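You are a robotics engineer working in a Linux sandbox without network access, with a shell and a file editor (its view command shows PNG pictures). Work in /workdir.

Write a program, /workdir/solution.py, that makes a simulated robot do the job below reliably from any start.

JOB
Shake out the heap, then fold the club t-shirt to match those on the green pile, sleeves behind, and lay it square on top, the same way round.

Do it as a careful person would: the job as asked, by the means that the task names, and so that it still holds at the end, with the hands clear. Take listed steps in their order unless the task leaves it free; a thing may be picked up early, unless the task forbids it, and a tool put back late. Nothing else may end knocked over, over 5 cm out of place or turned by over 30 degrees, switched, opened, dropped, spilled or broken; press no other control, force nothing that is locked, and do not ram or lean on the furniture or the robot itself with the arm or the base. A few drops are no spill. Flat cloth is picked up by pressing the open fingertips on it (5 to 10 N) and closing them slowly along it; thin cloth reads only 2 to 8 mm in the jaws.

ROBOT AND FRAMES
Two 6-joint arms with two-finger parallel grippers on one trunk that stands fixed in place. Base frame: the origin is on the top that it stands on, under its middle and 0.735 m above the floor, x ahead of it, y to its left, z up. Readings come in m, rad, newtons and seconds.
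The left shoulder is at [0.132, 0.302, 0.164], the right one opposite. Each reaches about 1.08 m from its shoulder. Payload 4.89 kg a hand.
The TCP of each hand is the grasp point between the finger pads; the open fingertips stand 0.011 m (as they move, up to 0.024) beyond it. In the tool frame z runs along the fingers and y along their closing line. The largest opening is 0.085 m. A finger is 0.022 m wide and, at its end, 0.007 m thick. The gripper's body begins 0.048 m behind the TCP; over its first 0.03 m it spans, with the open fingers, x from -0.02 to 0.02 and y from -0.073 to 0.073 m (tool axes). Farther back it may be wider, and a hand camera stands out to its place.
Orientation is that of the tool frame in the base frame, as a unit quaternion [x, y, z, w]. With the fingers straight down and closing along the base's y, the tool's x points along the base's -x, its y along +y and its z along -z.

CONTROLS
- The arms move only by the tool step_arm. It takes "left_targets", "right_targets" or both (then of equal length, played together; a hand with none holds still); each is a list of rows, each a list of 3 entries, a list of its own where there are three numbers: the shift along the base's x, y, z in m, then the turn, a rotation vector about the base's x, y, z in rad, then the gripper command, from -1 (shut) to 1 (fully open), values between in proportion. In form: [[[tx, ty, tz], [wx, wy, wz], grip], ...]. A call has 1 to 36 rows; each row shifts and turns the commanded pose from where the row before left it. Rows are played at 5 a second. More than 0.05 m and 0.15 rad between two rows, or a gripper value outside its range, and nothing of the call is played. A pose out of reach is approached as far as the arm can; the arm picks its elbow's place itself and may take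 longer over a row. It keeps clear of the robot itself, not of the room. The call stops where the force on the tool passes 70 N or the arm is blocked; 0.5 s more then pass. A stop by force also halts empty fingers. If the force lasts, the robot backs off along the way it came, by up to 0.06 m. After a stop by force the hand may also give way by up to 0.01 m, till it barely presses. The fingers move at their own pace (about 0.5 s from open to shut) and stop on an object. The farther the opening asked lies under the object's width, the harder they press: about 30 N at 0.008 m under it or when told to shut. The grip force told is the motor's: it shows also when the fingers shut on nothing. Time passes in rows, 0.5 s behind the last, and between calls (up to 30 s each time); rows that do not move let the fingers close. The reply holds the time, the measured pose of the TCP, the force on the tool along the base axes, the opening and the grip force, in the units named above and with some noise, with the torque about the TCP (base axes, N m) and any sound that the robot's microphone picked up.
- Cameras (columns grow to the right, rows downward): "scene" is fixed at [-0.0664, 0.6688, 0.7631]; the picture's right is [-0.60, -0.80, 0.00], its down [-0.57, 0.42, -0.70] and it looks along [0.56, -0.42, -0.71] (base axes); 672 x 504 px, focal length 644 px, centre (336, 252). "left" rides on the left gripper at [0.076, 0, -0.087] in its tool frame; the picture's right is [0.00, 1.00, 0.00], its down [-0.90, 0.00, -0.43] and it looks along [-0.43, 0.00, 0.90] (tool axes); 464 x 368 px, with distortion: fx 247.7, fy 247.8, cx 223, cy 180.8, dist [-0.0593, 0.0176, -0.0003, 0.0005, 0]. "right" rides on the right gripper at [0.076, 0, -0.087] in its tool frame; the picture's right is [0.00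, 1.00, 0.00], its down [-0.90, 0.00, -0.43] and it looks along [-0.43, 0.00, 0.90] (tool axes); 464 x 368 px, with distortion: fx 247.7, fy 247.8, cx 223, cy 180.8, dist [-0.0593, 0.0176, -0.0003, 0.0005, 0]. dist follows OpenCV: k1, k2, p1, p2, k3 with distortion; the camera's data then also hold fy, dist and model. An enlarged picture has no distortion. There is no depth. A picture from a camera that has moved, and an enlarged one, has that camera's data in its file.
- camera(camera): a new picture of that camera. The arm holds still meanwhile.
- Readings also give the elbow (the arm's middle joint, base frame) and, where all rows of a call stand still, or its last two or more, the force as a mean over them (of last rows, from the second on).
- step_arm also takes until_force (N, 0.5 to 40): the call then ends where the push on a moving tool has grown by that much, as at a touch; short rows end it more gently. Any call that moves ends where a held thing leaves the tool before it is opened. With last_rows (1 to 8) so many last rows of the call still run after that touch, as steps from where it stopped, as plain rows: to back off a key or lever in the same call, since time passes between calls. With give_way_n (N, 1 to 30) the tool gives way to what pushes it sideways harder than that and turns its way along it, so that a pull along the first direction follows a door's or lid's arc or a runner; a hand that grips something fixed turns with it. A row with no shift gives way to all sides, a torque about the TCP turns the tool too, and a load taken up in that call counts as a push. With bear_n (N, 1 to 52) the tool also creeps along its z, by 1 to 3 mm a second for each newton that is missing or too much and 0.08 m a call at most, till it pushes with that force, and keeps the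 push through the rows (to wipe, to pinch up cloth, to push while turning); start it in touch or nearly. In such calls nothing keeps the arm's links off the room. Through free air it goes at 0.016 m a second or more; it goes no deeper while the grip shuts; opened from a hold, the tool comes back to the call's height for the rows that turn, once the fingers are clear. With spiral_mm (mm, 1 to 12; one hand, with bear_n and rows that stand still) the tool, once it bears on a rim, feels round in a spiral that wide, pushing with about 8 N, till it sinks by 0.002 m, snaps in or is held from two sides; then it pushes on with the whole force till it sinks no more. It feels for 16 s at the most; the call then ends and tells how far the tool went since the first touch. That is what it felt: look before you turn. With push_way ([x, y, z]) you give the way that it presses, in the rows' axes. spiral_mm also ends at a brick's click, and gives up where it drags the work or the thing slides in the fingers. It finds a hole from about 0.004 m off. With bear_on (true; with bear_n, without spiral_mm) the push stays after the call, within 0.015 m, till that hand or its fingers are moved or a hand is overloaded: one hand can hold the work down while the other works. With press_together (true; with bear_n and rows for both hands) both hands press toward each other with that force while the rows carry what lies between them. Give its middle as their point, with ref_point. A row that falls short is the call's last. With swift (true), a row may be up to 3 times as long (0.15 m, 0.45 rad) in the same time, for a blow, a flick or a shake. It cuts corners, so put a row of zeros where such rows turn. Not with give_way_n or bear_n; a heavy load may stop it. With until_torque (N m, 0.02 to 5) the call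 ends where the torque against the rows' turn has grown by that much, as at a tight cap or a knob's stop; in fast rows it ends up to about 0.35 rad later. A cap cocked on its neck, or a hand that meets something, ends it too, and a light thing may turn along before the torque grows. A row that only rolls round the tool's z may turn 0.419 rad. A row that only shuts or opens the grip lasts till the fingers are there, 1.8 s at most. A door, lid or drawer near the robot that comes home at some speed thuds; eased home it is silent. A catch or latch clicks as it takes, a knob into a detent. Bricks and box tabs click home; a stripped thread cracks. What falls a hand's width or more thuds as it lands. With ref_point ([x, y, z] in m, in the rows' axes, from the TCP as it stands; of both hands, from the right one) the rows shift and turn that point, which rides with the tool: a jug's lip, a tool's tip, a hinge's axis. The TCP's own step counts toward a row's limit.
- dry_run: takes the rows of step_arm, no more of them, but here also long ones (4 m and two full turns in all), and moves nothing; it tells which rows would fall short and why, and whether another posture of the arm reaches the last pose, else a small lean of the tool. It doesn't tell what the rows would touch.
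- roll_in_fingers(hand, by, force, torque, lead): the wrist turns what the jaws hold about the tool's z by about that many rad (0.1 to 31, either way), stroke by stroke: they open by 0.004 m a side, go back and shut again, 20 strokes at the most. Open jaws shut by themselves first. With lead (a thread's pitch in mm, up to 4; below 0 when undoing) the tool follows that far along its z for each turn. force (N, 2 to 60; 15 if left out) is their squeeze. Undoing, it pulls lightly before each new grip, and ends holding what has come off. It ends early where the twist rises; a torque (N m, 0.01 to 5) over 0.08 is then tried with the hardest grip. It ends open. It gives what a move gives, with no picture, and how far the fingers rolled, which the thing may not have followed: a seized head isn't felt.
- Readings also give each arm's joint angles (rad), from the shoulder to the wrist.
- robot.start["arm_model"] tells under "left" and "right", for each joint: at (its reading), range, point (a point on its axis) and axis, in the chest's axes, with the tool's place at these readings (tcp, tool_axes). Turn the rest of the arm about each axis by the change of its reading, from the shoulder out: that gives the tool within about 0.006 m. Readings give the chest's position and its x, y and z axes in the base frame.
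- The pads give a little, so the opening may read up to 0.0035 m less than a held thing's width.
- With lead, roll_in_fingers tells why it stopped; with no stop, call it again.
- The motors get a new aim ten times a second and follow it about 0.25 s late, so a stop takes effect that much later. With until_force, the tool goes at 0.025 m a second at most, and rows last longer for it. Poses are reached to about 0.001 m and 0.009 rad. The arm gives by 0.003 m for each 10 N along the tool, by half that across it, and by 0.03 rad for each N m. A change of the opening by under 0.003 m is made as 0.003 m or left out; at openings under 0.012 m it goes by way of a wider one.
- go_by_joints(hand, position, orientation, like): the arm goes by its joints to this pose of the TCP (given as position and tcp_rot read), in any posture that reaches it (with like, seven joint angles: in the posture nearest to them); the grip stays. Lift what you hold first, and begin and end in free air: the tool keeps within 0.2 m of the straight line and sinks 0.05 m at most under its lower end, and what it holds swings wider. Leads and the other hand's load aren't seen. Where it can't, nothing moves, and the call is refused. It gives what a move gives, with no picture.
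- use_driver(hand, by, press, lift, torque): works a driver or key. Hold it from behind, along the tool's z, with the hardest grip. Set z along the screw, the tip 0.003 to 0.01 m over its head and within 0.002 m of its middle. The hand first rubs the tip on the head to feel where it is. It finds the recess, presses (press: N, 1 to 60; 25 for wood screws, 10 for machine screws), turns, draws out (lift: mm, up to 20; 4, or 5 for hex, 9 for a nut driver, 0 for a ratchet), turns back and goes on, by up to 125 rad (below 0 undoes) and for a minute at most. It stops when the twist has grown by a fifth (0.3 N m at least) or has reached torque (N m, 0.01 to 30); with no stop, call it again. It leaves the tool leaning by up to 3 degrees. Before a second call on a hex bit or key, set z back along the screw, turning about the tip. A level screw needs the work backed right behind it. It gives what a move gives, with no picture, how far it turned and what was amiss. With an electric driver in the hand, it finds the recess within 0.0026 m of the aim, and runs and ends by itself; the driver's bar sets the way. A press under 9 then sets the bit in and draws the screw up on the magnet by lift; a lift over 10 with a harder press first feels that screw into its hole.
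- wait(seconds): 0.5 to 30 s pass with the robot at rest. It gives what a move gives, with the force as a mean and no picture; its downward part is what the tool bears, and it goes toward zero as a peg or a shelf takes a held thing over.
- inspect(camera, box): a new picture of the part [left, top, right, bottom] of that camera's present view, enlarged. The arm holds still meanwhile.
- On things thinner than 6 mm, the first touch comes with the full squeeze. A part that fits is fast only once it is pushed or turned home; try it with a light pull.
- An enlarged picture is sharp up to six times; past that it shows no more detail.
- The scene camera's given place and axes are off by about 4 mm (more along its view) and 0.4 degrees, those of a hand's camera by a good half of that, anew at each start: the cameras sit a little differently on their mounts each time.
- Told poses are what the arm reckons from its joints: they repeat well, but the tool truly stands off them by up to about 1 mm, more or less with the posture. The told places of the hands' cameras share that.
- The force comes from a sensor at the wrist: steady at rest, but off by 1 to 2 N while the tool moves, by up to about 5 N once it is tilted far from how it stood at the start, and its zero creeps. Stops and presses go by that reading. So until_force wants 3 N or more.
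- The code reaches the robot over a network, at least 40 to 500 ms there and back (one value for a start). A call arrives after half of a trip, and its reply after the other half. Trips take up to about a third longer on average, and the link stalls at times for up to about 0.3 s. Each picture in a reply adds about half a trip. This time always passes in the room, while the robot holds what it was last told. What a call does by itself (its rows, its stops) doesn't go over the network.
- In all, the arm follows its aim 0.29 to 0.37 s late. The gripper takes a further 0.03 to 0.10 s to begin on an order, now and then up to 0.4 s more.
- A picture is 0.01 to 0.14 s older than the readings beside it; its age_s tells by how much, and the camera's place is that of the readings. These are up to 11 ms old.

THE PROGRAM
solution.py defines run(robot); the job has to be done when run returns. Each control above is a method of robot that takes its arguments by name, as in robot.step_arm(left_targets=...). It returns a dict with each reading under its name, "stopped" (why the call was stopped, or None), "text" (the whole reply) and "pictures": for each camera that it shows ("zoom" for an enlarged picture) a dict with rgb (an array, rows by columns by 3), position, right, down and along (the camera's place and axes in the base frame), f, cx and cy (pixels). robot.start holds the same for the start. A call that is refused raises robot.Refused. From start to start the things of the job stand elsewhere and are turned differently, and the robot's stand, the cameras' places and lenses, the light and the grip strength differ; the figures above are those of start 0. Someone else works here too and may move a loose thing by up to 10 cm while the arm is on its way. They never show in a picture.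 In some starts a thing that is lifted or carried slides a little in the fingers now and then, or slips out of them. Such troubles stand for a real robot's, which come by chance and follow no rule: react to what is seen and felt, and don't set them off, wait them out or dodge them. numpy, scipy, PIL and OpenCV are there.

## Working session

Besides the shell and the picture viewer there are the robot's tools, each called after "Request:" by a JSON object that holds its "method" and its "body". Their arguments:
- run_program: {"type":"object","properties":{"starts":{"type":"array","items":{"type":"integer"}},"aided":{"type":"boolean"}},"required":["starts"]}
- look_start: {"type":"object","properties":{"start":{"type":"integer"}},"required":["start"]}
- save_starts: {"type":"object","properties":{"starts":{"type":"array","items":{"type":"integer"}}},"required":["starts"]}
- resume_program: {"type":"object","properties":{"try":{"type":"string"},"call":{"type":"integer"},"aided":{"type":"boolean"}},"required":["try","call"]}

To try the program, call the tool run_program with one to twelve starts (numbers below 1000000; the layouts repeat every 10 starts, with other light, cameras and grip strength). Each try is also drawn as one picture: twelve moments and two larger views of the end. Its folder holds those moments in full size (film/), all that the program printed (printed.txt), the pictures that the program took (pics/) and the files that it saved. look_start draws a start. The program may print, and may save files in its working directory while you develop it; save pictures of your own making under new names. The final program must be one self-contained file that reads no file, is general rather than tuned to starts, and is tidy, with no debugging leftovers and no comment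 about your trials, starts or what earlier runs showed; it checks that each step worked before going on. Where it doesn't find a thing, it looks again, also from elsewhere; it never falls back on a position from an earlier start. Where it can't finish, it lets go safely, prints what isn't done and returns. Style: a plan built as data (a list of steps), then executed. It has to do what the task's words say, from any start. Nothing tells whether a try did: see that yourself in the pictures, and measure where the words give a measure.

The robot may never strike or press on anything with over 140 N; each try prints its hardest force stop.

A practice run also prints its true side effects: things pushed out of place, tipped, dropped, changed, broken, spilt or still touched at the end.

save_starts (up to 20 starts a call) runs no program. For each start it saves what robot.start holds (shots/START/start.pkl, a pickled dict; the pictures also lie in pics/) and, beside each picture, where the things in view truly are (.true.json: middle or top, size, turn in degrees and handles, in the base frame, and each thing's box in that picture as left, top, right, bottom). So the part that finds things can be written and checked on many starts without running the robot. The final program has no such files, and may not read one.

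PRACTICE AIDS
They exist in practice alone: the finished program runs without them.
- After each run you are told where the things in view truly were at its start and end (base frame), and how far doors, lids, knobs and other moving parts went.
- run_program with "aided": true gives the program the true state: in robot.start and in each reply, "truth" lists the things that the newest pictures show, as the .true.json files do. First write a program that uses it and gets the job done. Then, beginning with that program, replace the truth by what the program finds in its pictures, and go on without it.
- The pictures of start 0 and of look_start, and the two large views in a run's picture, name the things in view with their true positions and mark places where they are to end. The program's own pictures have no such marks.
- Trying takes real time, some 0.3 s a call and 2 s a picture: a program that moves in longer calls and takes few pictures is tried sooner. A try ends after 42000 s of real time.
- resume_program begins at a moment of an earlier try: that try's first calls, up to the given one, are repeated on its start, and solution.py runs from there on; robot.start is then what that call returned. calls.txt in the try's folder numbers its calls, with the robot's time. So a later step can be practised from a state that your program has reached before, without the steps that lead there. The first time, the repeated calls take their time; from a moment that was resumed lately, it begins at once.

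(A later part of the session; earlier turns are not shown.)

View /workdir/m.png

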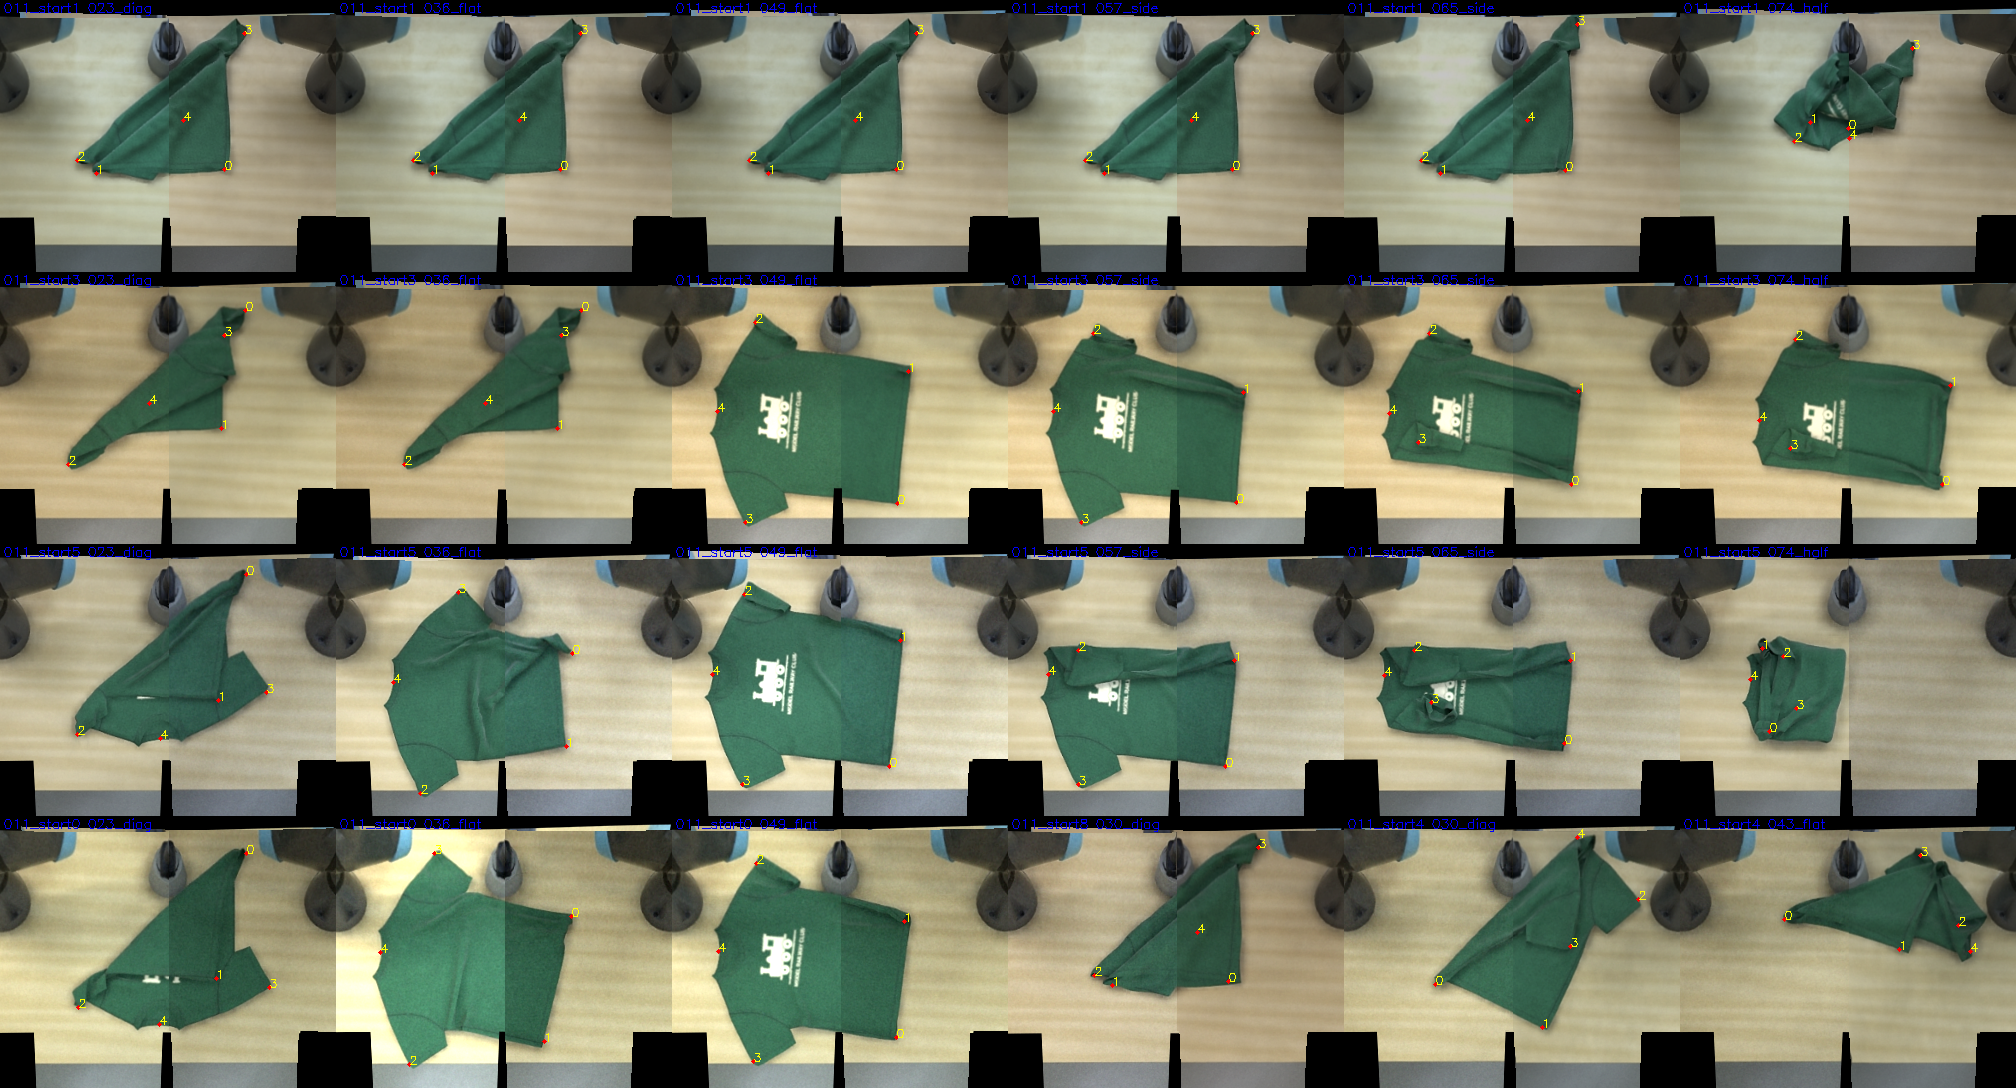

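```bash
cd /workdir && for s in 3 5; do echo == $s; grep -v "pic \|\] top" runs/011_start$s/log.txt | cut -c1-215; done
```

```text
== 3
[c1 2s 3.4] move  l:[.33,.5,.35][0,25,0] F[-.2,-.4,-.1] o.0853 r:[.35,.045,.428][69,-26,-65] F[.2,1.9,.1] o.0853
[c3 7s 6.4] down  l:[.397,.518,.029][45,0,0] F[.3,-.6,1.0] o.0601
[c4 54s 10.6] press  l:[.397,.518,.026][45,0,0] F[-.7,-2.7,5.2] o.004
    pinched [[.331,.529,.002],[.27,.473,.005],[.214,.485,.001],[.38,.501,.001]] [.253,.365,.009] .17 .088
[c5 119s 15.6] move  l:[.419,.219,.829][-10,-52,9] F[1.6,-1.3,-.5] o.0036
    hung [[.418,.147,.528],[.484,.255,.347],[.47,.205,.352],[.426,.217,.794]] [.377,.171,.557] .1 .841
[c7 138s 17.3] move  r:[.398,.116,.372][46,-49,-50] F[.5,.6,.4] o.0853
    tip [0.477, 0.196, 0.351] [0.439, 0.208, 0.345] [0.487, 0.245, 0.347] 0.0186
    doubtful tip
[c9 193s 22.4] take  r:[.474,.257,.364][45,-49,-50] F[-.2,1.3,.9] o.0022
    taken [[.408,.167,.523],[.51,.287,.354],[.458,.25,.348],[.426,.218,.794]] [.363,.183,.556] .11 .841
D 0.469
[c10 261s 29.2] swap  l:[.35,-.046,.426][-68,-26,65] F[-.1,-.3,.2] o.0853 r:[.42,-.22,.83][150,-51,-9] F[.0,.4,-.1] o.0022
[c12 274s 31.1] move  l:[.334,-.137,.316][-51,-44,55] F[.9,-.8,-.1] o.0853
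    tip [0.406, -0.226, 0.295] [0.406, -0.232, 0.28] [0.417, -0.251, 0.284] 0.0038
[c14 300s 34.8] take  l:[.421,-.252,.296][-51,-44,55] F[1.0,-1.3,-.1] o.0029
    taken [[.436,-.271,.275],[.359,-.274,.453],[.421,-.237,.847],[.388,-.224,.331]] [.336,-.281,.601] .08 .851
D 0.534
[c15 335s 38.3] move  l:[.329,.257,.58][-90,0,10] F[.1,-2.2,-.2] o.0029 r:[.329,-.257,.58][90,0,-10] F[-.2,.6,-.2] o.0022
[c16 365s 41.2] stretch STOP stopped in row 9 (left hand): the force on the tool changed by as much as was asked; the c l:[.33,.301,.58][-90,0,10] F[-.4,-4.5,-.2] o.0029 r:[.33,-.3,.579][90,0,-10] F[-.5,3.0,-.5] o.0
w 0.589
[c17 376s 42.3] move  l:[.33,.295,.58][-90,0,10] F[.3,-2.7,-.4] o.0029 r:[.33,-.294,.581][90,0,-10] F[-1.2,2.0,.0] o.0022
[c18 399s 44.6] shake  l:[.33,.294,.58][-90,0,10] F[.1,-2.8,-.4] o.0029 r:[.33,-.294,.58][90,0,-10] F[.0,1.7,.0] o.0022
    shaken [[.33,.298,.551],[.377,.048,.396],[.325,-.316,.589],[.36,.205,.563]] [.285,-.052,.527] .23 .61
[c19 466s 51.6] lay  l:[-.074,.211,.041][-48,0,0] F[1.6,-2.4,.0] o.0029 r:[.319,-.228,.04][132,0,0] F[-1.5,1.2,.0] o.0022
    laid [[-.081,.217,.014],[.228,.144,.01],[.328,-.246,.053],[.009,.164,.039]] [.167,-.038,.002] .31 .069
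[c20 482s 53.8] letgo  l:[-.092,.231,.16][-48,-1,-1] F[-.4,-.9,-.6] o.0295 r:[.336,-.247,.16][132,0,0] F[-.1,.1,-.4] o.0299
side left has hem 115
[c24 491s 62.8] down  l:[.07,.179,.213][-50,16,-9] F[.5,-.4,.3] o.0533 r:[.085,.061,.209][90,7,0] F[-.9,-.2,.2] o.054
   SHORT left 0.21 0.411
   SHORT right 0.212 0.453
[c25 494s 66.4] press  l:[.067,.18,.2][-50,16,-9] F[.0,-.3,.8] o.0 r:[.083,.061,.191][90,7,0] F[-.2,-.1,.5] o.0
    pinched [[-.053,.193,.011],[.242,.133,.009],[.332,-.248,.003],[.008,.142,.028]] [.179,-.047,.002] .37 .032
[c26 496s 67.7] move  l:[.067,.18,.25][-50,16,-9] F[-.6,.3,.2] o.0 r:[.083,.061,.26][90,7,0] F[-1.2,-.1,.5] o.0
   SHORT left 0.422 0.837
   SHORT right 0.466 0.216
    up [[-.053,.193,.011],[.242,.133,.009],[.332,-.248,.003],[.008,.142,.028]] [.179,-.047,.002] .37 .032
[c27 499s 71.0] move  l:[.33,.17,.58][-90,0,9] F[-.4,-.9,-.6] o.0 r:[.329,-.17,.579][90,0,-10] F[-.5,.1,.0] o.0
[c28 502s 73.4] stretch  l:[.33,.21,.58][-90,0,9] F[-.2,-1.7,.6] o.0 r:[.33,-.21,.58][90,0,-10] F[-.2,.5,.4] o.0
w 0.408
[c29 503s 74.4] move  l:[.329,.204,.58][-90,0,10] F[-.2,-1.0,.0] o.0 r:[.33,-.204,.581][90,0,-10] F[-.4,.1,.6] o.0
[c30 514s 76.9] shake  l:[.33,.205,.58][-90,0,10] F[.6,-.9,-.5] o.0 r:[.33,-.204,.58][90,0,-10] F[-.7,-.2,.4] o.0
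[c32 527s 83.8] lay  l:[.116,.154,.036][-112,0,0] F[.4,-.4,.5] o.0 r:[-.033,-.227,.036][69,-4,8] F[.1,-.8,.6] o.0
    laid [[-.053,.192,.011],[.242,.133,.009],[.332,-.248,.003],[.008,.142,.028]] [.179,-.047,.002] .37 .032
[c33 542s 86.2] letgo  l:[.096,.169,.155][-112,4,-5] F[-.4,-1.0,.0] o.0299 r:[-.058,-.234,.156][69,-4,8] F[-.6,-.3,.2] o.0299
face down False
side left has hem 102
[c37 552s 95.7] down  l:[.231,.116,.03][-78,0,0] F[.2,-.8,.3] o.0457 r:[.312,-.255,.03][102,0,0] F[-.6,-.5,.3] o.0457
[c38 636s 103.7] press  l:[.231,.117,.027][-78,0,0] F[-.3,.1,6.0] o.0032 r:[.312,-.255,.026][102,0,0] F[.1,.3,4.4] o.0025
    pinched [[-.055,.193,.01],[.229,.13,.014],[.312,-.253,.0],[.02,.15,.024]] [.18,-.046,.002] .37 .032
[c39 671s 107.6] move  l:[.33,.17,.58][-90,0,10] F[-.2,-1.1,-1.0] o.0032 r:[.329,-.171,.578][90,0,-10] F[-.9,-.2,.2] o.0025
    up [[.286,.225,.24],[.332,.181,.565],[.33,-.165,.553],[.313,-.042,.06]] [.33,-.184,.308] .15 .576
[c40 681s 108.8] move  l:[.33,.17,.58][-90,0,10] F[-.8,-.9,-.4] o.0032 r:[.33,-.17,.58][90,0,-10] F[-1.3,.3,-.7] o.0025
[c41 698s 111.2] stretch  l:[.33,.21,.58][-90,0,10] F[.1,-3.0,-1.1] o.0032 r:[.33,-.21,.581][90,0,-10] F[-.3,.8,-.1] o.0025
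w 0.407
[c42 706s 112.2] move  l:[.33,.204,.58][-90,0,10] F[-.8,-1.2,-.8] o.0032 r:[.33,-.204,.58][90,0,-10] F[-.3,.4,-.5] o.0025
[c43 725s 114.7] shake  l:[.33,.204,.58][-90,0,10] F[.3,-1.3,-1.0] o.0032 r:[.33,-.204,.58][90,0,-10] F[-.2,.6,-.3] o.0025
[c45 793s 121.6] lay  l:[.116,.154,.036][-112,0,0] F[.0,-1.2,-.1] o.0032 r:[-.033,-.226,.035][68,-4,8] F[.0,.6,1.0] o.0022
    laid [[.43,.144,.007],[.121,.166,.023],[-.03,-.229,.009],[.477,-.237,.007]] [.199,-.307,.002] .95 .034
[c46 814s 124.0] letgo  l:[.095,.169,.156][-112,4,-4] F[-.2,-.2,-.4] o.0299 r:[-.058,-.233,.156][68,-4,8] F[-.7,.4,-.2] o.0299
face down True
[c50 827s 134.2] down  l:[.124,.153,.03][-96,0,0] F[.5,-.9,.1] o.04 r:[.011,-.214,.03][84,-2,10] F[-.7,.0,1.0] o.0403
[c51 854s 136.8] press  l:[.144,.152,.027][-96,0,0] F[-3.4,.9,11.1] o.0043 r:[.031,-.217,.029][85,-2,10] F[-2.3,.4,6.1] o.0
    pinched [[.427,.151,.006],[.135,.167,.003],[.021,-.216,.007],[.477,-.237,.007]] [.199,-.307,.002] .92 .033
[c52 899s 140.4] fold  l:[.184,.148,.033][-96,30,-3] F[-1.6,.1,.8] o.004 r:[.222,-.237,.034][84,30,-2] F[-.7,.8,.6] o.0
[c54 917s 143.0] letgo  l:[.208,.146,.154][-96,30,-3] F[-1.6,-.1,-.3] o.0248 r:[.246,-.239,.155][84,29,-2] F[-1.1,.5,.1] o.0248
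[c58 927s 151.2] down  l:[.401,.13,.03][-96,0,0] F[-.5,-.7,.4] o.04 r:[.435,-.232,.03][84,0,0] F[-.6,-.3,.4] o.0396
[c59 946s 153.6] press  l:[.381,.132,.027][-96,0,0] F[3.3,-1.3,8.1] o.004 r:[.415,-.23,.026][84,0,0] F[1.1,-.4,7.9] o.0029
    pinched [[.395,.152,.002],[.149,.167,.009],[.003,-.206,.014],[.431,-.239,.012]] [.203,-.307,.002] .88 .029
[c60 978s 157.1] fold  l:[.341,.137,.034][-95,-30,3] F[1.7,-1.4,.7] o.004 r:[.24,-.211,.034][84,-22,11] F[-1.0,-.1,1.6] o.0029
[c62 1001s 159.9] letgo  l:[.316,.14,.153][-95,-30,3] F[.8,-1.3,-.3] o.0248 r:[.215,-.208,.155][84,-17,17] F[-1.2,-.7,.4] o.0248
[c66 1012s 167.8] down  l:[.338,.122,.029][-5,22,-2] F[-.3,.2,1.8] o.0403 r:[.184,.139,.03][-6,-5,0] F[-1.2,-.3,.3] o.0403
[c67 1040s 170.2] press  l:[.337,.102,.03][-6,22,-2] F[-1.4,1.6,8.4] o.0036 r:[.183,.12,.027][-6,-5,0] F[-.9,2.4,6.7] o.0036
    pinched [[.351,.128,.026],[.151,.164,.008],[.003,-.206,.014],[.276,-.231,.019]] [.203,-.306,.002] .7 .03
[c68 1071s 172.3] fold  l:[.353,.193,.055][-6,22,-3] F[-1.5,-.2,.0] o.0036 r:[.19,.215,.028][-6,-5,1] F[-.4,-.7,2.3] o.0032
   SHORT left 0.379 0.124
   SHORT right 0.384 0.078
[c70 1088s 174.8] letgo  l:[.351,.169,.175][-6,22,-3] F[-.4,-.3,-.1] o.0248 r:[.187,.19,.147][-6,-5,1] F[-.7,-.1,-.1] o.0256
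[c75 1095s 183.8] move  l:[.14,.72,.3][10,25,0] F[-1.3,-.7,.1] o.085
[c77 1098s 186.2] move  l:[.36,.5,.38][0,10,0] F[-.4,-.5,.4] o.085 r:[.46,-.1,.601][24,0,0] F[-.8,-.3,.1] o.0853
carry yaw -5.599339336520586 94.59933933652059
[c78 1101s 191.2] down  l:[.228,-.209,.034][-6,0,0] F[-.1,-1.4,.8] o.0616
[c79 1121s 193.6] press  l:[.231,-.18,.027][-5,-1,0] F[-.3,-3.2,7.4] o.0025
    pinched [[.381,.236,.019],[.134,.256,.008],[.018,-.13,.014],[.291,-.143,.019]] [.226,-.18,.001] .73 .032
[c80 1204s 199.6] carry  l:[.26,.66,.307][89,0,0] F[.2,-.9,.1] o.0025
[c82 1253s 203.5] drape  l:[-.026,.663,.078][89,-20,1] F[1.7,-1.2,.3] o.0025
[c84 1289s 206.0] letgo  l:[-.051,.663,.198][89,-20,1] F[.7,-.6,-.8] o.0403
[c85 1293s 210.4] move  l:[.14,.72,.301][10,25,1] F[-.7,.0,.3] o.0853
== 5
[c1 2s 3.3] move  l:[.329,.5,.35][0,25,0] F[-.2,-1.1,.4] o.0852 r:[.35,.046,.428][68,-26,-65] F[-3.0,-3.8,-1.2] o.0852
[c3 8s 6.8] down  l:[.345,.56,.029][74,0,0] F[-.4,.5,.2] o.0595
[c4 50s 10.7] press  l:[.346,.56,.024][74,0,0] F[.5,.2,5.7] o.0044
    pinched [[.28,.535,.002],[.261,.455,.005],[.209,.433,.001],[.342,.546,.001]] [.309,.356,.009] .17 .088
[c5 124s 15.9] move  l:[.419,.22,.828][-10,-51,9] F[1.3,3.0,-3.0] o.0044
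    hung [[.429,.149,.531],[.47,.266,.347],[.466,.213,.352],[.426,.219,.801]] [.372,.174,.56] .1 .842
[c7 142s 17.5] move  r:[.39,.119,.372][46,-49,-51] F[-3.0,-4.0,.0] o.0852
    tip [0.468, 0.2, 0.351] [0.436, 0.21, 0.344] [0.505, 0.285, 0.345] 0.014
    doubtful tip
[c9 200s 22.4] take  r:[.495,.294,.365][47,-48,-51] F[-3.6,-3.7,-.5] o.002
    taken [[.427,.165,.527],[.508,.325,.366],[.475,.278,.355],[.427,.219,.801]] [.37,.185,.558] .11 .842
D 0.474
[c10 269s 29.1] swap  l:[.351,-.046,.428][-68,-26,65] F[2.0,.7,-3.5] o.0852 r:[.421,-.22,.83][150,-51,-9] F[-2.1,-1.5,-.6] o.002
[c12 280s 30.7] move  l:[.342,-.136,.305][-51,-45,54] F[2.0,1.3,-3.1] o.0852
    tip [0.414, -0.223, 0.285] [0.416, -0.225, 0.28] [0.417, -0.229, 0.282] 0.0018
[c14 336s 38.0] take  l:[.419,-.229,.296][-51,-44,54] F[1.4,1.7,-3.5] o.0036
    taken [[.419,-.226,.274],[.393,-.234,.451],[.414,-.236,.851],[.399,-.223,.329]] [.396,-.308,.598] .08 .852
D 0.533
[c15 373s 41.5] move  l:[.329,.257,.58][-90,0,10] F[-.8,.5,-.5] o.0032 r:[.329,-.257,.581][90,0,-10] F[-.1,.0,-.2] o.002
[c16 396s 44.3] stretch STOP stopped in row 9 (left hand): the force on the tool changed by as much as was asked; the c l:[.33,.3,.58][-90,0,10] F[-.2,-2.7,-.6] o.0032 r:[.329,-.299,.581][90,0,-10] F[-.2,2.0,-.5] o.
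w 0.587
[c17 402s 45.3] move  l:[.33,.293,.581][-90,0,10] F[.2,-1.3,-.4] o.0032 r:[.33,-.294,.58][90,0,-10] F[-.4,1.4,-.2] o.002
[c18 423s 47.6] shake  l:[.33,.293,.58][-90,0,10] F[.1,-1.3,-1.0] o.0032 r:[.33,-.294,.58][90,0,-10] F[-.1,1.3,-.8] o.002
    shaken [[.331,.314,.571],[.304,.038,.381],[.326,-.314,.598],[.148,.121,.379]] [.26,-.135,.408] .31 .607
[c19 489s 54.5] lay  l:[-.075,.211,.041][-48,0,0] F[1.7,-.3,-.5] o.0032 r:[.319,-.225,.04][132,0,0] F[-.7,1.1,-.3] o.002
    laid [[-.089,.228,.035],[.236,.127,.006],[.328,-.241,.062],[.224,.247,.008]] [.327,-.019,.002] .48 .068
[c20 501s 56.5] letgo  l:[-.092,.229,.161][-48,-1,-1] F[-1.0,.8,.1] o.0304 r:[.335,-.244,.16][132,0,0] F[.2,.4,-.1] o.03
side left has hem 188
[c24 513s 68.0] down  l:[-.053,.188,.03][8,0,0] F[-.2,.8,.8] o.0464 r:[.224,.224,.03][188,0,0] F[.0,.8,.5] o.0439
[c25 543s 70.7] press  l:[-.053,.187,.027][8,0,0] F[-.7,-.3,6.7] o.0032 r:[.224,.224,.026][188,0,0] F[-1.3,-1.0,7.7] o.0032
    pinched [[-.069,.186,.012],[.238,.144,.007],[.328,-.206,.019],[.224,.225,.001]] [.335,.001,.002] .55 .032
[c26 603s 75.9] move  l:[.33,.17,.578][-90,0,10] F[-.3,-.5,-.7] o.0029 r:[.329,-.171,.578][90,0,-10] F[-.2,.2,-.9] o.0032
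    up [[.33,.182,.562],[.387,.19,.289],[.318,-.061,.058],[.33,-.168,.552]] [.325,-.196,.299] .1 .572
[c27 614s 77.1] move  l:[.33,.17,.58][-90,0,10] F[.2,.8,-.2] o.0029 r:[.33,-.17,.58][90,0,-10] F[.0,-.3,-1.2] o.0032
[c28 633s 79.2] stretch STOP stopped in row 8 (left hand): the force on the tool changed by as much as was asked; the c l:[.33,.196,.58][-90,0,10] F[.3,-1.7,-.9] o.0029 r:[.33,-.196,.579][90,0,-10] F[.1,1.5,-.6] o.0
w 0.38
[c29 641s 80.1] move  l:[.33,.19,.58][-90,0,10] F[-.1,-.4,-.6] o.0029 r:[.331,-.19,.58][90,0,-10] F[.1,1.1,-.3] o.0032
[c30 662s 82.4] shake  l:[.329,.19,.58][-90,0,10] F[.2,-.9,-.5] o.0029 r:[.331,-.19,.58][90,0,-10] F[-.2,1.2,-.1] o.0032
[c32 730s 89.0] lay  l:[.116,.154,.036][-112,0,0] F[-.5,-.9,.9] o.0029 r:[-.024,-.201,.036][68,-2,3] F[2.0,1.5,.5] o.0032
    laid [[.122,.168,.023],[.356,.156,.009],[.476,-.204,-.004],[-.023,-.204,.011]] [.204,-.283,.002] .83 .029
[c33 748s 91.3] letgo  l:[.095,.169,.156][-112,4,-4] F[-.3,.6,-.1] o.03 r:[-.048,-.209,.156][68,-2,3] F[.2,.2,-.1] o.03
face down False
side left has hem 106
[c37 833s 100.3] down  l:[.342,.143,.028][-74,0,0] F[.3,.6,1.0] o.0449 r:[.443,-.207,.029][106,0,0] F[.1,-.2,.6] o.0449
[c38 874s 104.0] press  l:[.342,.143,.026][-74,0,0] F[.4,.7,3.1] o.0032 r:[.444,-.207,.026][106,0,0] F[.3,.8,5.4] o.0032
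    pinched [[.054,.159,.002],[.341,.149,.011],[.457,-.215,.001],[-.028,-.131,.015]] [.215,-.274,.002] .84 .025
[c39 915s 107.6] move  l:[.329,.171,.578][-90,0,10] F[.4,1.2,-.5] o.0032 r:[.328,-.17,.578][90,0,-10] F[-.4,.2,-.8] o.0032
    up [[.343,.254,.257],[.33,.175,.562],[.337,-.175,.542],[.318,-.067,.079]] [.273,-.189,.327] .15 .577
[c40 927s 108.8] move  l:[.33,.169,.58][-90,0,10] F[.2,.8,-.3] o.0032 r:[.331,-.17,.58][90,0,-10] F[-.5,.2,-.6] o.0032
[c41 946s 111.1] stretch  l:[.331,.209,.581][-90,0,10] F[.2,-1.6,-1.1] o.0032 r:[.331,-.21,.58][90,0,-10] F[-.3,1.7,-.1] o.0032
w 0.407
[c42 952s 112.1] move  l:[.33,.204,.58][-90,0,10] F[.2,.1,.3] o.0032 r:[.33,-.203,.58][90,0,-10] F[.0,.7,-.3] o.0032
[c43 968s 114.5] shake  l:[.33,.204,.58][-90,0,10] F[.8,-.2,-.5] o.0032 r:[.33,-.204,.58][90,0,-10] F[.1,1.0,-.4] o.0032
[c45 1027s 121.1] lay  l:[.115,.155,.036][-111,0,0] F[-.1,-.2,1.3] o.0032 r:[-.033,-.225,.036][68,-4,8] F[1.5,1.6,.3] o.0032
    laid [[.411,.124,.007],[.118,.16,.021],[-.024,-.244,.01],[.452,-.244,.002]] [.176,-.317,.002] .93 .035
[c46 1046s 123.4] letgo  l:[.094,.169,.155][-111,4,-5] F[.1,.5,.4] o.0304 r:[-.058,-.232,.156][68,-4,8] F[-.1,.1,.0] o.0304
face down True
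[c50 1110s 133.2] down  l:[.109,.134,.032][-95,0,0] F[.2,.4,.8] o.0244 r:[.004,-.242,.031][84,-5,16] F[.3,.2,1.7] o.0241
[c51 1139s 135.5] press  l:[.121,.133,.027][-95,0,0] F[-1.7,.5,7.1] o.0012 r:[.016,-.244,.029][85,-5,15] F[-1.2,.8,3.4] o.002
    pinched [[.406,.126,.005],[.112,.151,.008],[.003,-.245,.009],[.452,-.244,.002]] [.177,-.318,.002] .93 .025
[c52 1194s 138.9] fold  l:[.175,.128,.035][-95,30,-3] F[-.3,-1.2,.9] o.0012 r:[.211,-.26,.034][85,30,-2] F[.4,.5,-.1] o.002
[c54 1216s 141.3] letgo  l:[.2,.126,.154][-95,30,-3] F[-.2,-1.1,.1] o.0252 r:[.235,-.263,.155][85,29,-2] F[.4,-.1,-.2] o.0248
[c58 1227s 148.8] down  l:[.384,.111,.032][-95,0,0] F[.3,1.1,.8] o.0244 r:[.424,-.243,.032][85,0,0] F[-.1,.1,.8] o.0252
[c59 1254s 151.1] press  l:[.372,.112,.026][-95,0,0] F[2.5,1.1,6.6] o.0023 r:[.412,-.241,.026][85,0,0] F[1.4,-.5,5.4] o.0016
    pinched [[.386,.126,.001],[.14,.147,.013],[.118,-.243,.024],[.431,-.241,.001]] [.179,-.319,.002] .72 .039
[c60 1307s 154.6] fold  l:[.317,.117,.034][-95,-30,3] F[.8,2.5,-.5] o.0023 r:[.219,-.219,.035][85,-19,14] F[-.2,.2,.8] o.0016
[c62 1327s 157.2] letgo  l:[.292,.119,.154][-95,-30,3] F[1.0,3.0,-.1] o.0252 r:[.194,-.216,.154][85,-13,21] F[.0,.7,.4] o.0248
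[c66 1336s 164.7] down  l:[.323,.103,.028][-5,22,-2] F[-.5,-.8,2.2] o.0404 r:[.168,.117,.03][-5,-5,1] F[-.7,.1,1.3] o.04
[c67 1361s 167.0] press  l:[.321,.084,.029][-5,22,-2] F[-.6,1.5,7.4] o.004 r:[.167,.098,.029][-5,-5,0] F[-.4,2.7,7.7] o.0044
    pinched [[.344,.095,.006],[.152,.127,.017],[.117,-.238,.024],[.246,-.2,.018]] [.179,-.319,.002] .55 .045
[c68 1436s 173.4] fold  l:[.303,-.204,.048][-5,22,-10] F[-.6,.0,1.9] o.004 r:[.138,-.186,.05][-5,-3,1] F[1.6,.5,.5] o.0044
[c70 1460s 176.0] letgo  l:[.301,-.228,.168][-5,21,-9] F[.3,-.6,1.1] o.0252 r:[.136,-.21,.17][-5,9,16] F[.3,1.2,.3] o.0252
[c75 1467s 185.2] move  l:[.139,.719,.3][10,25,0] F[-.4,-1.0,.6] o.0852
[c77 1471s 187.4] move  l:[.36,.501,.38][0,10,0] F[.2,.6,.7] o.0852 r:[.459,-.1,.6][24,0,0] F[-.2,.6,-.2] o.0852
carry yaw -5.187631449051182 96.18763144905118
[c78 1478s 192.4] down  l:[.214,-.228,.034][-5,0,0] F[.3,.7,.6] o.0605
[c79 1499s 194.7] press  l:[.217,-.199,.029][-5,0,0] F[-.1,-.5,4.5] o.0029
    pinched [[.307,-.199,.036],[.115,-.222,.041],[.131,-.162,.01],[.259,-.13,.021]] [.191,-.236,.002] .29 .049
[c80 1547s 201.1] carry  l:[.215,.681,.307][91,0,0] F[.4,.6,.4] o.0023
[c82 1577s 204.7] drape  l:[-.072,.675,.078][91,-20,0] F[1.4,1.8,.6] o.0029
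[c84 1590s 207.0] letgo  l:[-.096,.674,.199][91,-20,0] F[.3,1.5,.3] o.0408
[c85 1593s 211.5] move  l:[.14,.72,.3][10,25,0] F[.2,-.7,.7] o.0852
```

```bash
cd /workdir; ls; ls dev; wc -l dev/*.py
```

```text
dev
m.png
pics
runs
shots
solution.py
start0
__pycache__
core.py
exp009.py
kin.py
lib.py
mk.sh
mock.py
mont.py
prim.py
search_half.py
steps.py
top.py
tops.py
vis.py
  136 dev/core.py
    8 dev/exp009.py
   58 dev/kin.py
  125 dev/lib.py
   56 dev/mock.py
   13 dev/mont.py
   60 dev/prim.py
   25 dev/search_half.py
  160 dev/steps.py
   11 dev/top.py
   19 dev/tops.py
   38 dev/vis.py
  709 total
```

```bash
cd /workdir; cat dev/core.py
```

```text
import numpy as np, cv2, time, pickle, os
from scipy import ndimage as ndi
from scipy.spatial.transform import Rotation as Rot
from lib import log, r3, start_no, project, rays, on_plane, tri, Count
from vis import green, blobs, outline, tips

HANDS = ('left', 'right')
SIDE = {'left': 1, 'right': -1}
OTHER = {'left': 'right', 'right': 'left'}
BASE = {'left': np.array([0.06, 0.42]), 'right': np.array([0.06, -0.42])}
DOWN = Rot.from_quat([0, 1, 0, 0])
UP = np.array([0.0, 0.0, 1.0])
STILL = np.zeros(3)
OPEN, SHUT = 0.085, 0.0
WINDOW_X = -0.328
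SHELF_CORNER = np.array([-0.255, -0.56])

def unit(v):
    v = np.asarray(v, float)
    return v / max(np.linalg.norm(v), 1e-9)
def wrap(a, period=360): return (a + period / 2) % period - period / 2
def ang(v): return np.degrees(np.arctan2(v[1], v[0]))
def dirv(a): return np.array([np.cos(np.radians(a)), np.sin(np.radians(a))])
def norm(v): return float(np.linalg.norm(v))

def heading(hand, p):
    d = np.asarray(p, float)[:2] - BASE[hand]
    return ang(d) + SIDE[hand] * np.degrees(np.arcsin(min(1, 0.133 / norm(d))))

def pose(p, yaw, lean=(0, 0), opening=SHUT):
    return np.array([*p, yaw, *lean, opening], float)

def rotation(q):
    return Rot.from_rotvec(np.radians([-q[5], q[4], 0])) * Rot.from_euler('z', q[3], degrees=True) * DOWN

def fingers(q): return rotation(q).apply(UP)

def changed(q, by=(0, 0, 0), z=None, opening=None):
    q = q.copy(); q[:3] += by
    if z is not None: q[2] = z
    if opening is not None: q[6] = opening
    return q

def read_pose(hand, reply, opening):
    p, turn = np.array(reply[hand + '_position']), Rot.from_quat(reply[hand + '_tcp_rot'])
    back = -turn.apply(UP)
    lean = np.degrees(np.arccos(np.clip(back[2], -1, 1))) * unit(back[:2])
    yaw = ang(-(Rot.from_rotvec(np.radians([lean[1], -lean[0], 0])) * turn).apply([1, 0, 0]))
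    ahead = heading(hand, p + 0.242 * back)
    return pose(p, ahead + wrap(yaw - ahead), lean, opening)

def elbow_room(hand, q):
    """The elbow's distance from the window and the shelves, and the way the arm points."""
    along = fingers(q); wrist = q[:3] - 0.242 * along
    out = np.r_[dirv(heading(hand, wrist)), 0]; across = np.cross(UP, out)
    joint = wrist - 0.1 * unit(np.cross(along, across)) - np.r_[BASE[hand], 0.164]
    reach = np.hypot(joint @ out, joint[2])
    rise = np.arctan2(joint[2], joint @ out) + np.arccos(np.clip((0.027 + reach ** 2) / (0.85 * reach), -1, 1))
    ends = BASE[hand] + 0.425 * np.cos(rise) * out[:2] - SIDE[hand] * np.outer([0, 0.147], across[:2])
    shelves = np.linalg.norm(np.maximum(ends - SHELF_CORNER, 0), axis=1)
    return min(ends[:, 0].min() - WINDOW_X, shelves.min()), out[:2]

def made_safe(hand, q):
    """The pose with the wrist leant off the arm's own base and the elbow off the window."""
    q = q.copy(); away = q[:2] - BASE[hand]
    least = (0.25 - norm(away)) * 260 - 600 * max(0, q[2] - 0.2)
    q[4:6] += max(0, least - q[4:6] @ unit(away)) * unit(away)
    for _ in range(60):
        room, out = elbow_room(hand, q)
        if room > 0.125: break
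        q[4:6] += out
    return q

def jaw_yaw(hand, p, closing, prefer=None):
    near = heading(hand, p) if prefer is None else prefer
    return near + wrap(closing - 90 - near, 180)

def pointing(hand, p, tilt=0, opening=SHUT, turn=0):
    yaw = heading(hand, p) + turn
    return pose(p, yaw, -tilt * dirv(yaw), opening)

def camera_pose(place, yaw, pitch):
    q = pose(place, yaw, (25.5 - pitch) * dirv(yaw), OPEN)
    return changed(q, -rotation(q).apply([0.076, 0, -0.087]))

def tip_length(opening): return np.sqrt(0.0572 ** 2 - (opening / 2 - 0.005) ** 2) - 0.0332

class Rig:
    def __init__(s, robot):
        s.r = Count(robot); st = robot.start
        if 'left_position' not in st: st = s.r.wait(seconds=0.5)
        s.at = {h: read_pose(h, st, st[h + '_opening'] if st[h + '_opening'] > 0.012 else SHUT) for h in HANDS}
        s.last = st; s.truth = st.get('truth'); s.t0 = time.time()
    def rows(s, rows, tag='rows', **options):
        targets = {h + '_targets': [[list(map(float, a)), list(map(float, w)), float(np.clip(2 * o / OPEN - 1, -1, 1))] for a, w, o in v] for h, v in rows.items()}
        s.last = r = s.r.step_arm(**targets, **options); s.truth = r.get('truth')
        for h, v in rows.items(): s.at[h] = read_pose(h, r, v[-1][2])
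        log(f"[c{s.r.n} {time.time()-s.t0:.0f}s {r['time_s']}] {tag}", 'STOP ' + str(r['stopped'])[:90] if r['stopped'] else '', *[f"{h[0]}:{r3(s.at[h][:3])}{np.round(s.at[h][3:6]).astype(int).tolist()} F{r[h+'_contact_force']} o{r[h+'_opening']}".replace(', ', ',').replace('0.', '.') for h in rows])
        return r
    def move(s, *stations, step=0.046, tag='move', **options):
        """Each station gives a pose for one hand or both; the hands pass them together."""
        hands = [h for h in HANDS if any(h in st for st in stations)]
        now = {h: s.at[h] for h in hands}; sent = dict(now); rows = {h: [] for h in hands}
        for station in stations:
            goal = {h: station.get(h, now[h]) for h in hands}
            t = np.linspace(0, 1, 101)[1:]
            fine = {h: [made_safe(h, now[h] + k * (goal[h] - now[h])) for k in t] for h in hands}
            for h in hands:
                gap = sent[h] - made_safe(h, now[h])
                fine[h] = [sent[h]] + [q + gap * (1 - k) for q, k in zip(fine[h], t)]
            cost = np.max([np.maximum(np.linalg.norm(np.diff(np.array(f)[:, :3], axis=0), axis=1) / step,
                                      [(rotation(b) * rotation(a).inv()).magnitude() / 0.14 for a, b in zip(f, f[1:])]) for f in fine.values()], axis=0)
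            cost = np.r_[0, np.cumsum(cost + 1e-6)]; n = int(np.ceil(cost[-1]))
            for k in np.interp(cost[-1] * np.arange(1, n + 1) / n, cost, np.arange(101)):
                for h in hands:
                    i = min(int(k), 99); q = fine[h][i] + (k - i) * (fine[h][i + 1] - fine[h][i])
                    rows[h].append((q[:3] - sent[h][:3], (rotation(q) * rotation(sent[h]).inv()).as_rotvec(), q[6])); sent[h] = q
            now = goal
        for i in range(0, len(rows[hands[0]]), 36):
            r = s.rows({h: v[i:i + 36] for h, v in rows.items()}, tag, **options)
            if r['stopped']:
                if 'blocked' in r['stopped']: raise RuntimeError('blocked')
                break
        for h in hands:
            e = norm(s.at[h][:3] - sent[h][:3]); a = (rotation(s.at[h]) * rotation(sent[h]).inv()).magnitude()
            if e > 0.005 or a > 0.05: log('   SHORT', h, round(e, 3), round(a, 3))
        return r
    def each(s, hands, **change): return {h: changed(s.at[h], **change) for h in hands}
    def pic(s, cam):
        r = s.r.camera(camera=cam); s.truth = r.get('truth'); s.tell('pic ' + cam); return r['pictures'][cam]
    def tell(s, tag=''):
        t = s.shirt()
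        log('   ', tag, *([str(t.get(k)).replace(', ', ',').replace('0.', '.') for k in ('own_corners', 'neck', 'lies_open', 'top_z')] if t else []))
    def shirt(s):
        for t in s.truth or []:
            if 'club' in t['name']: return t
```

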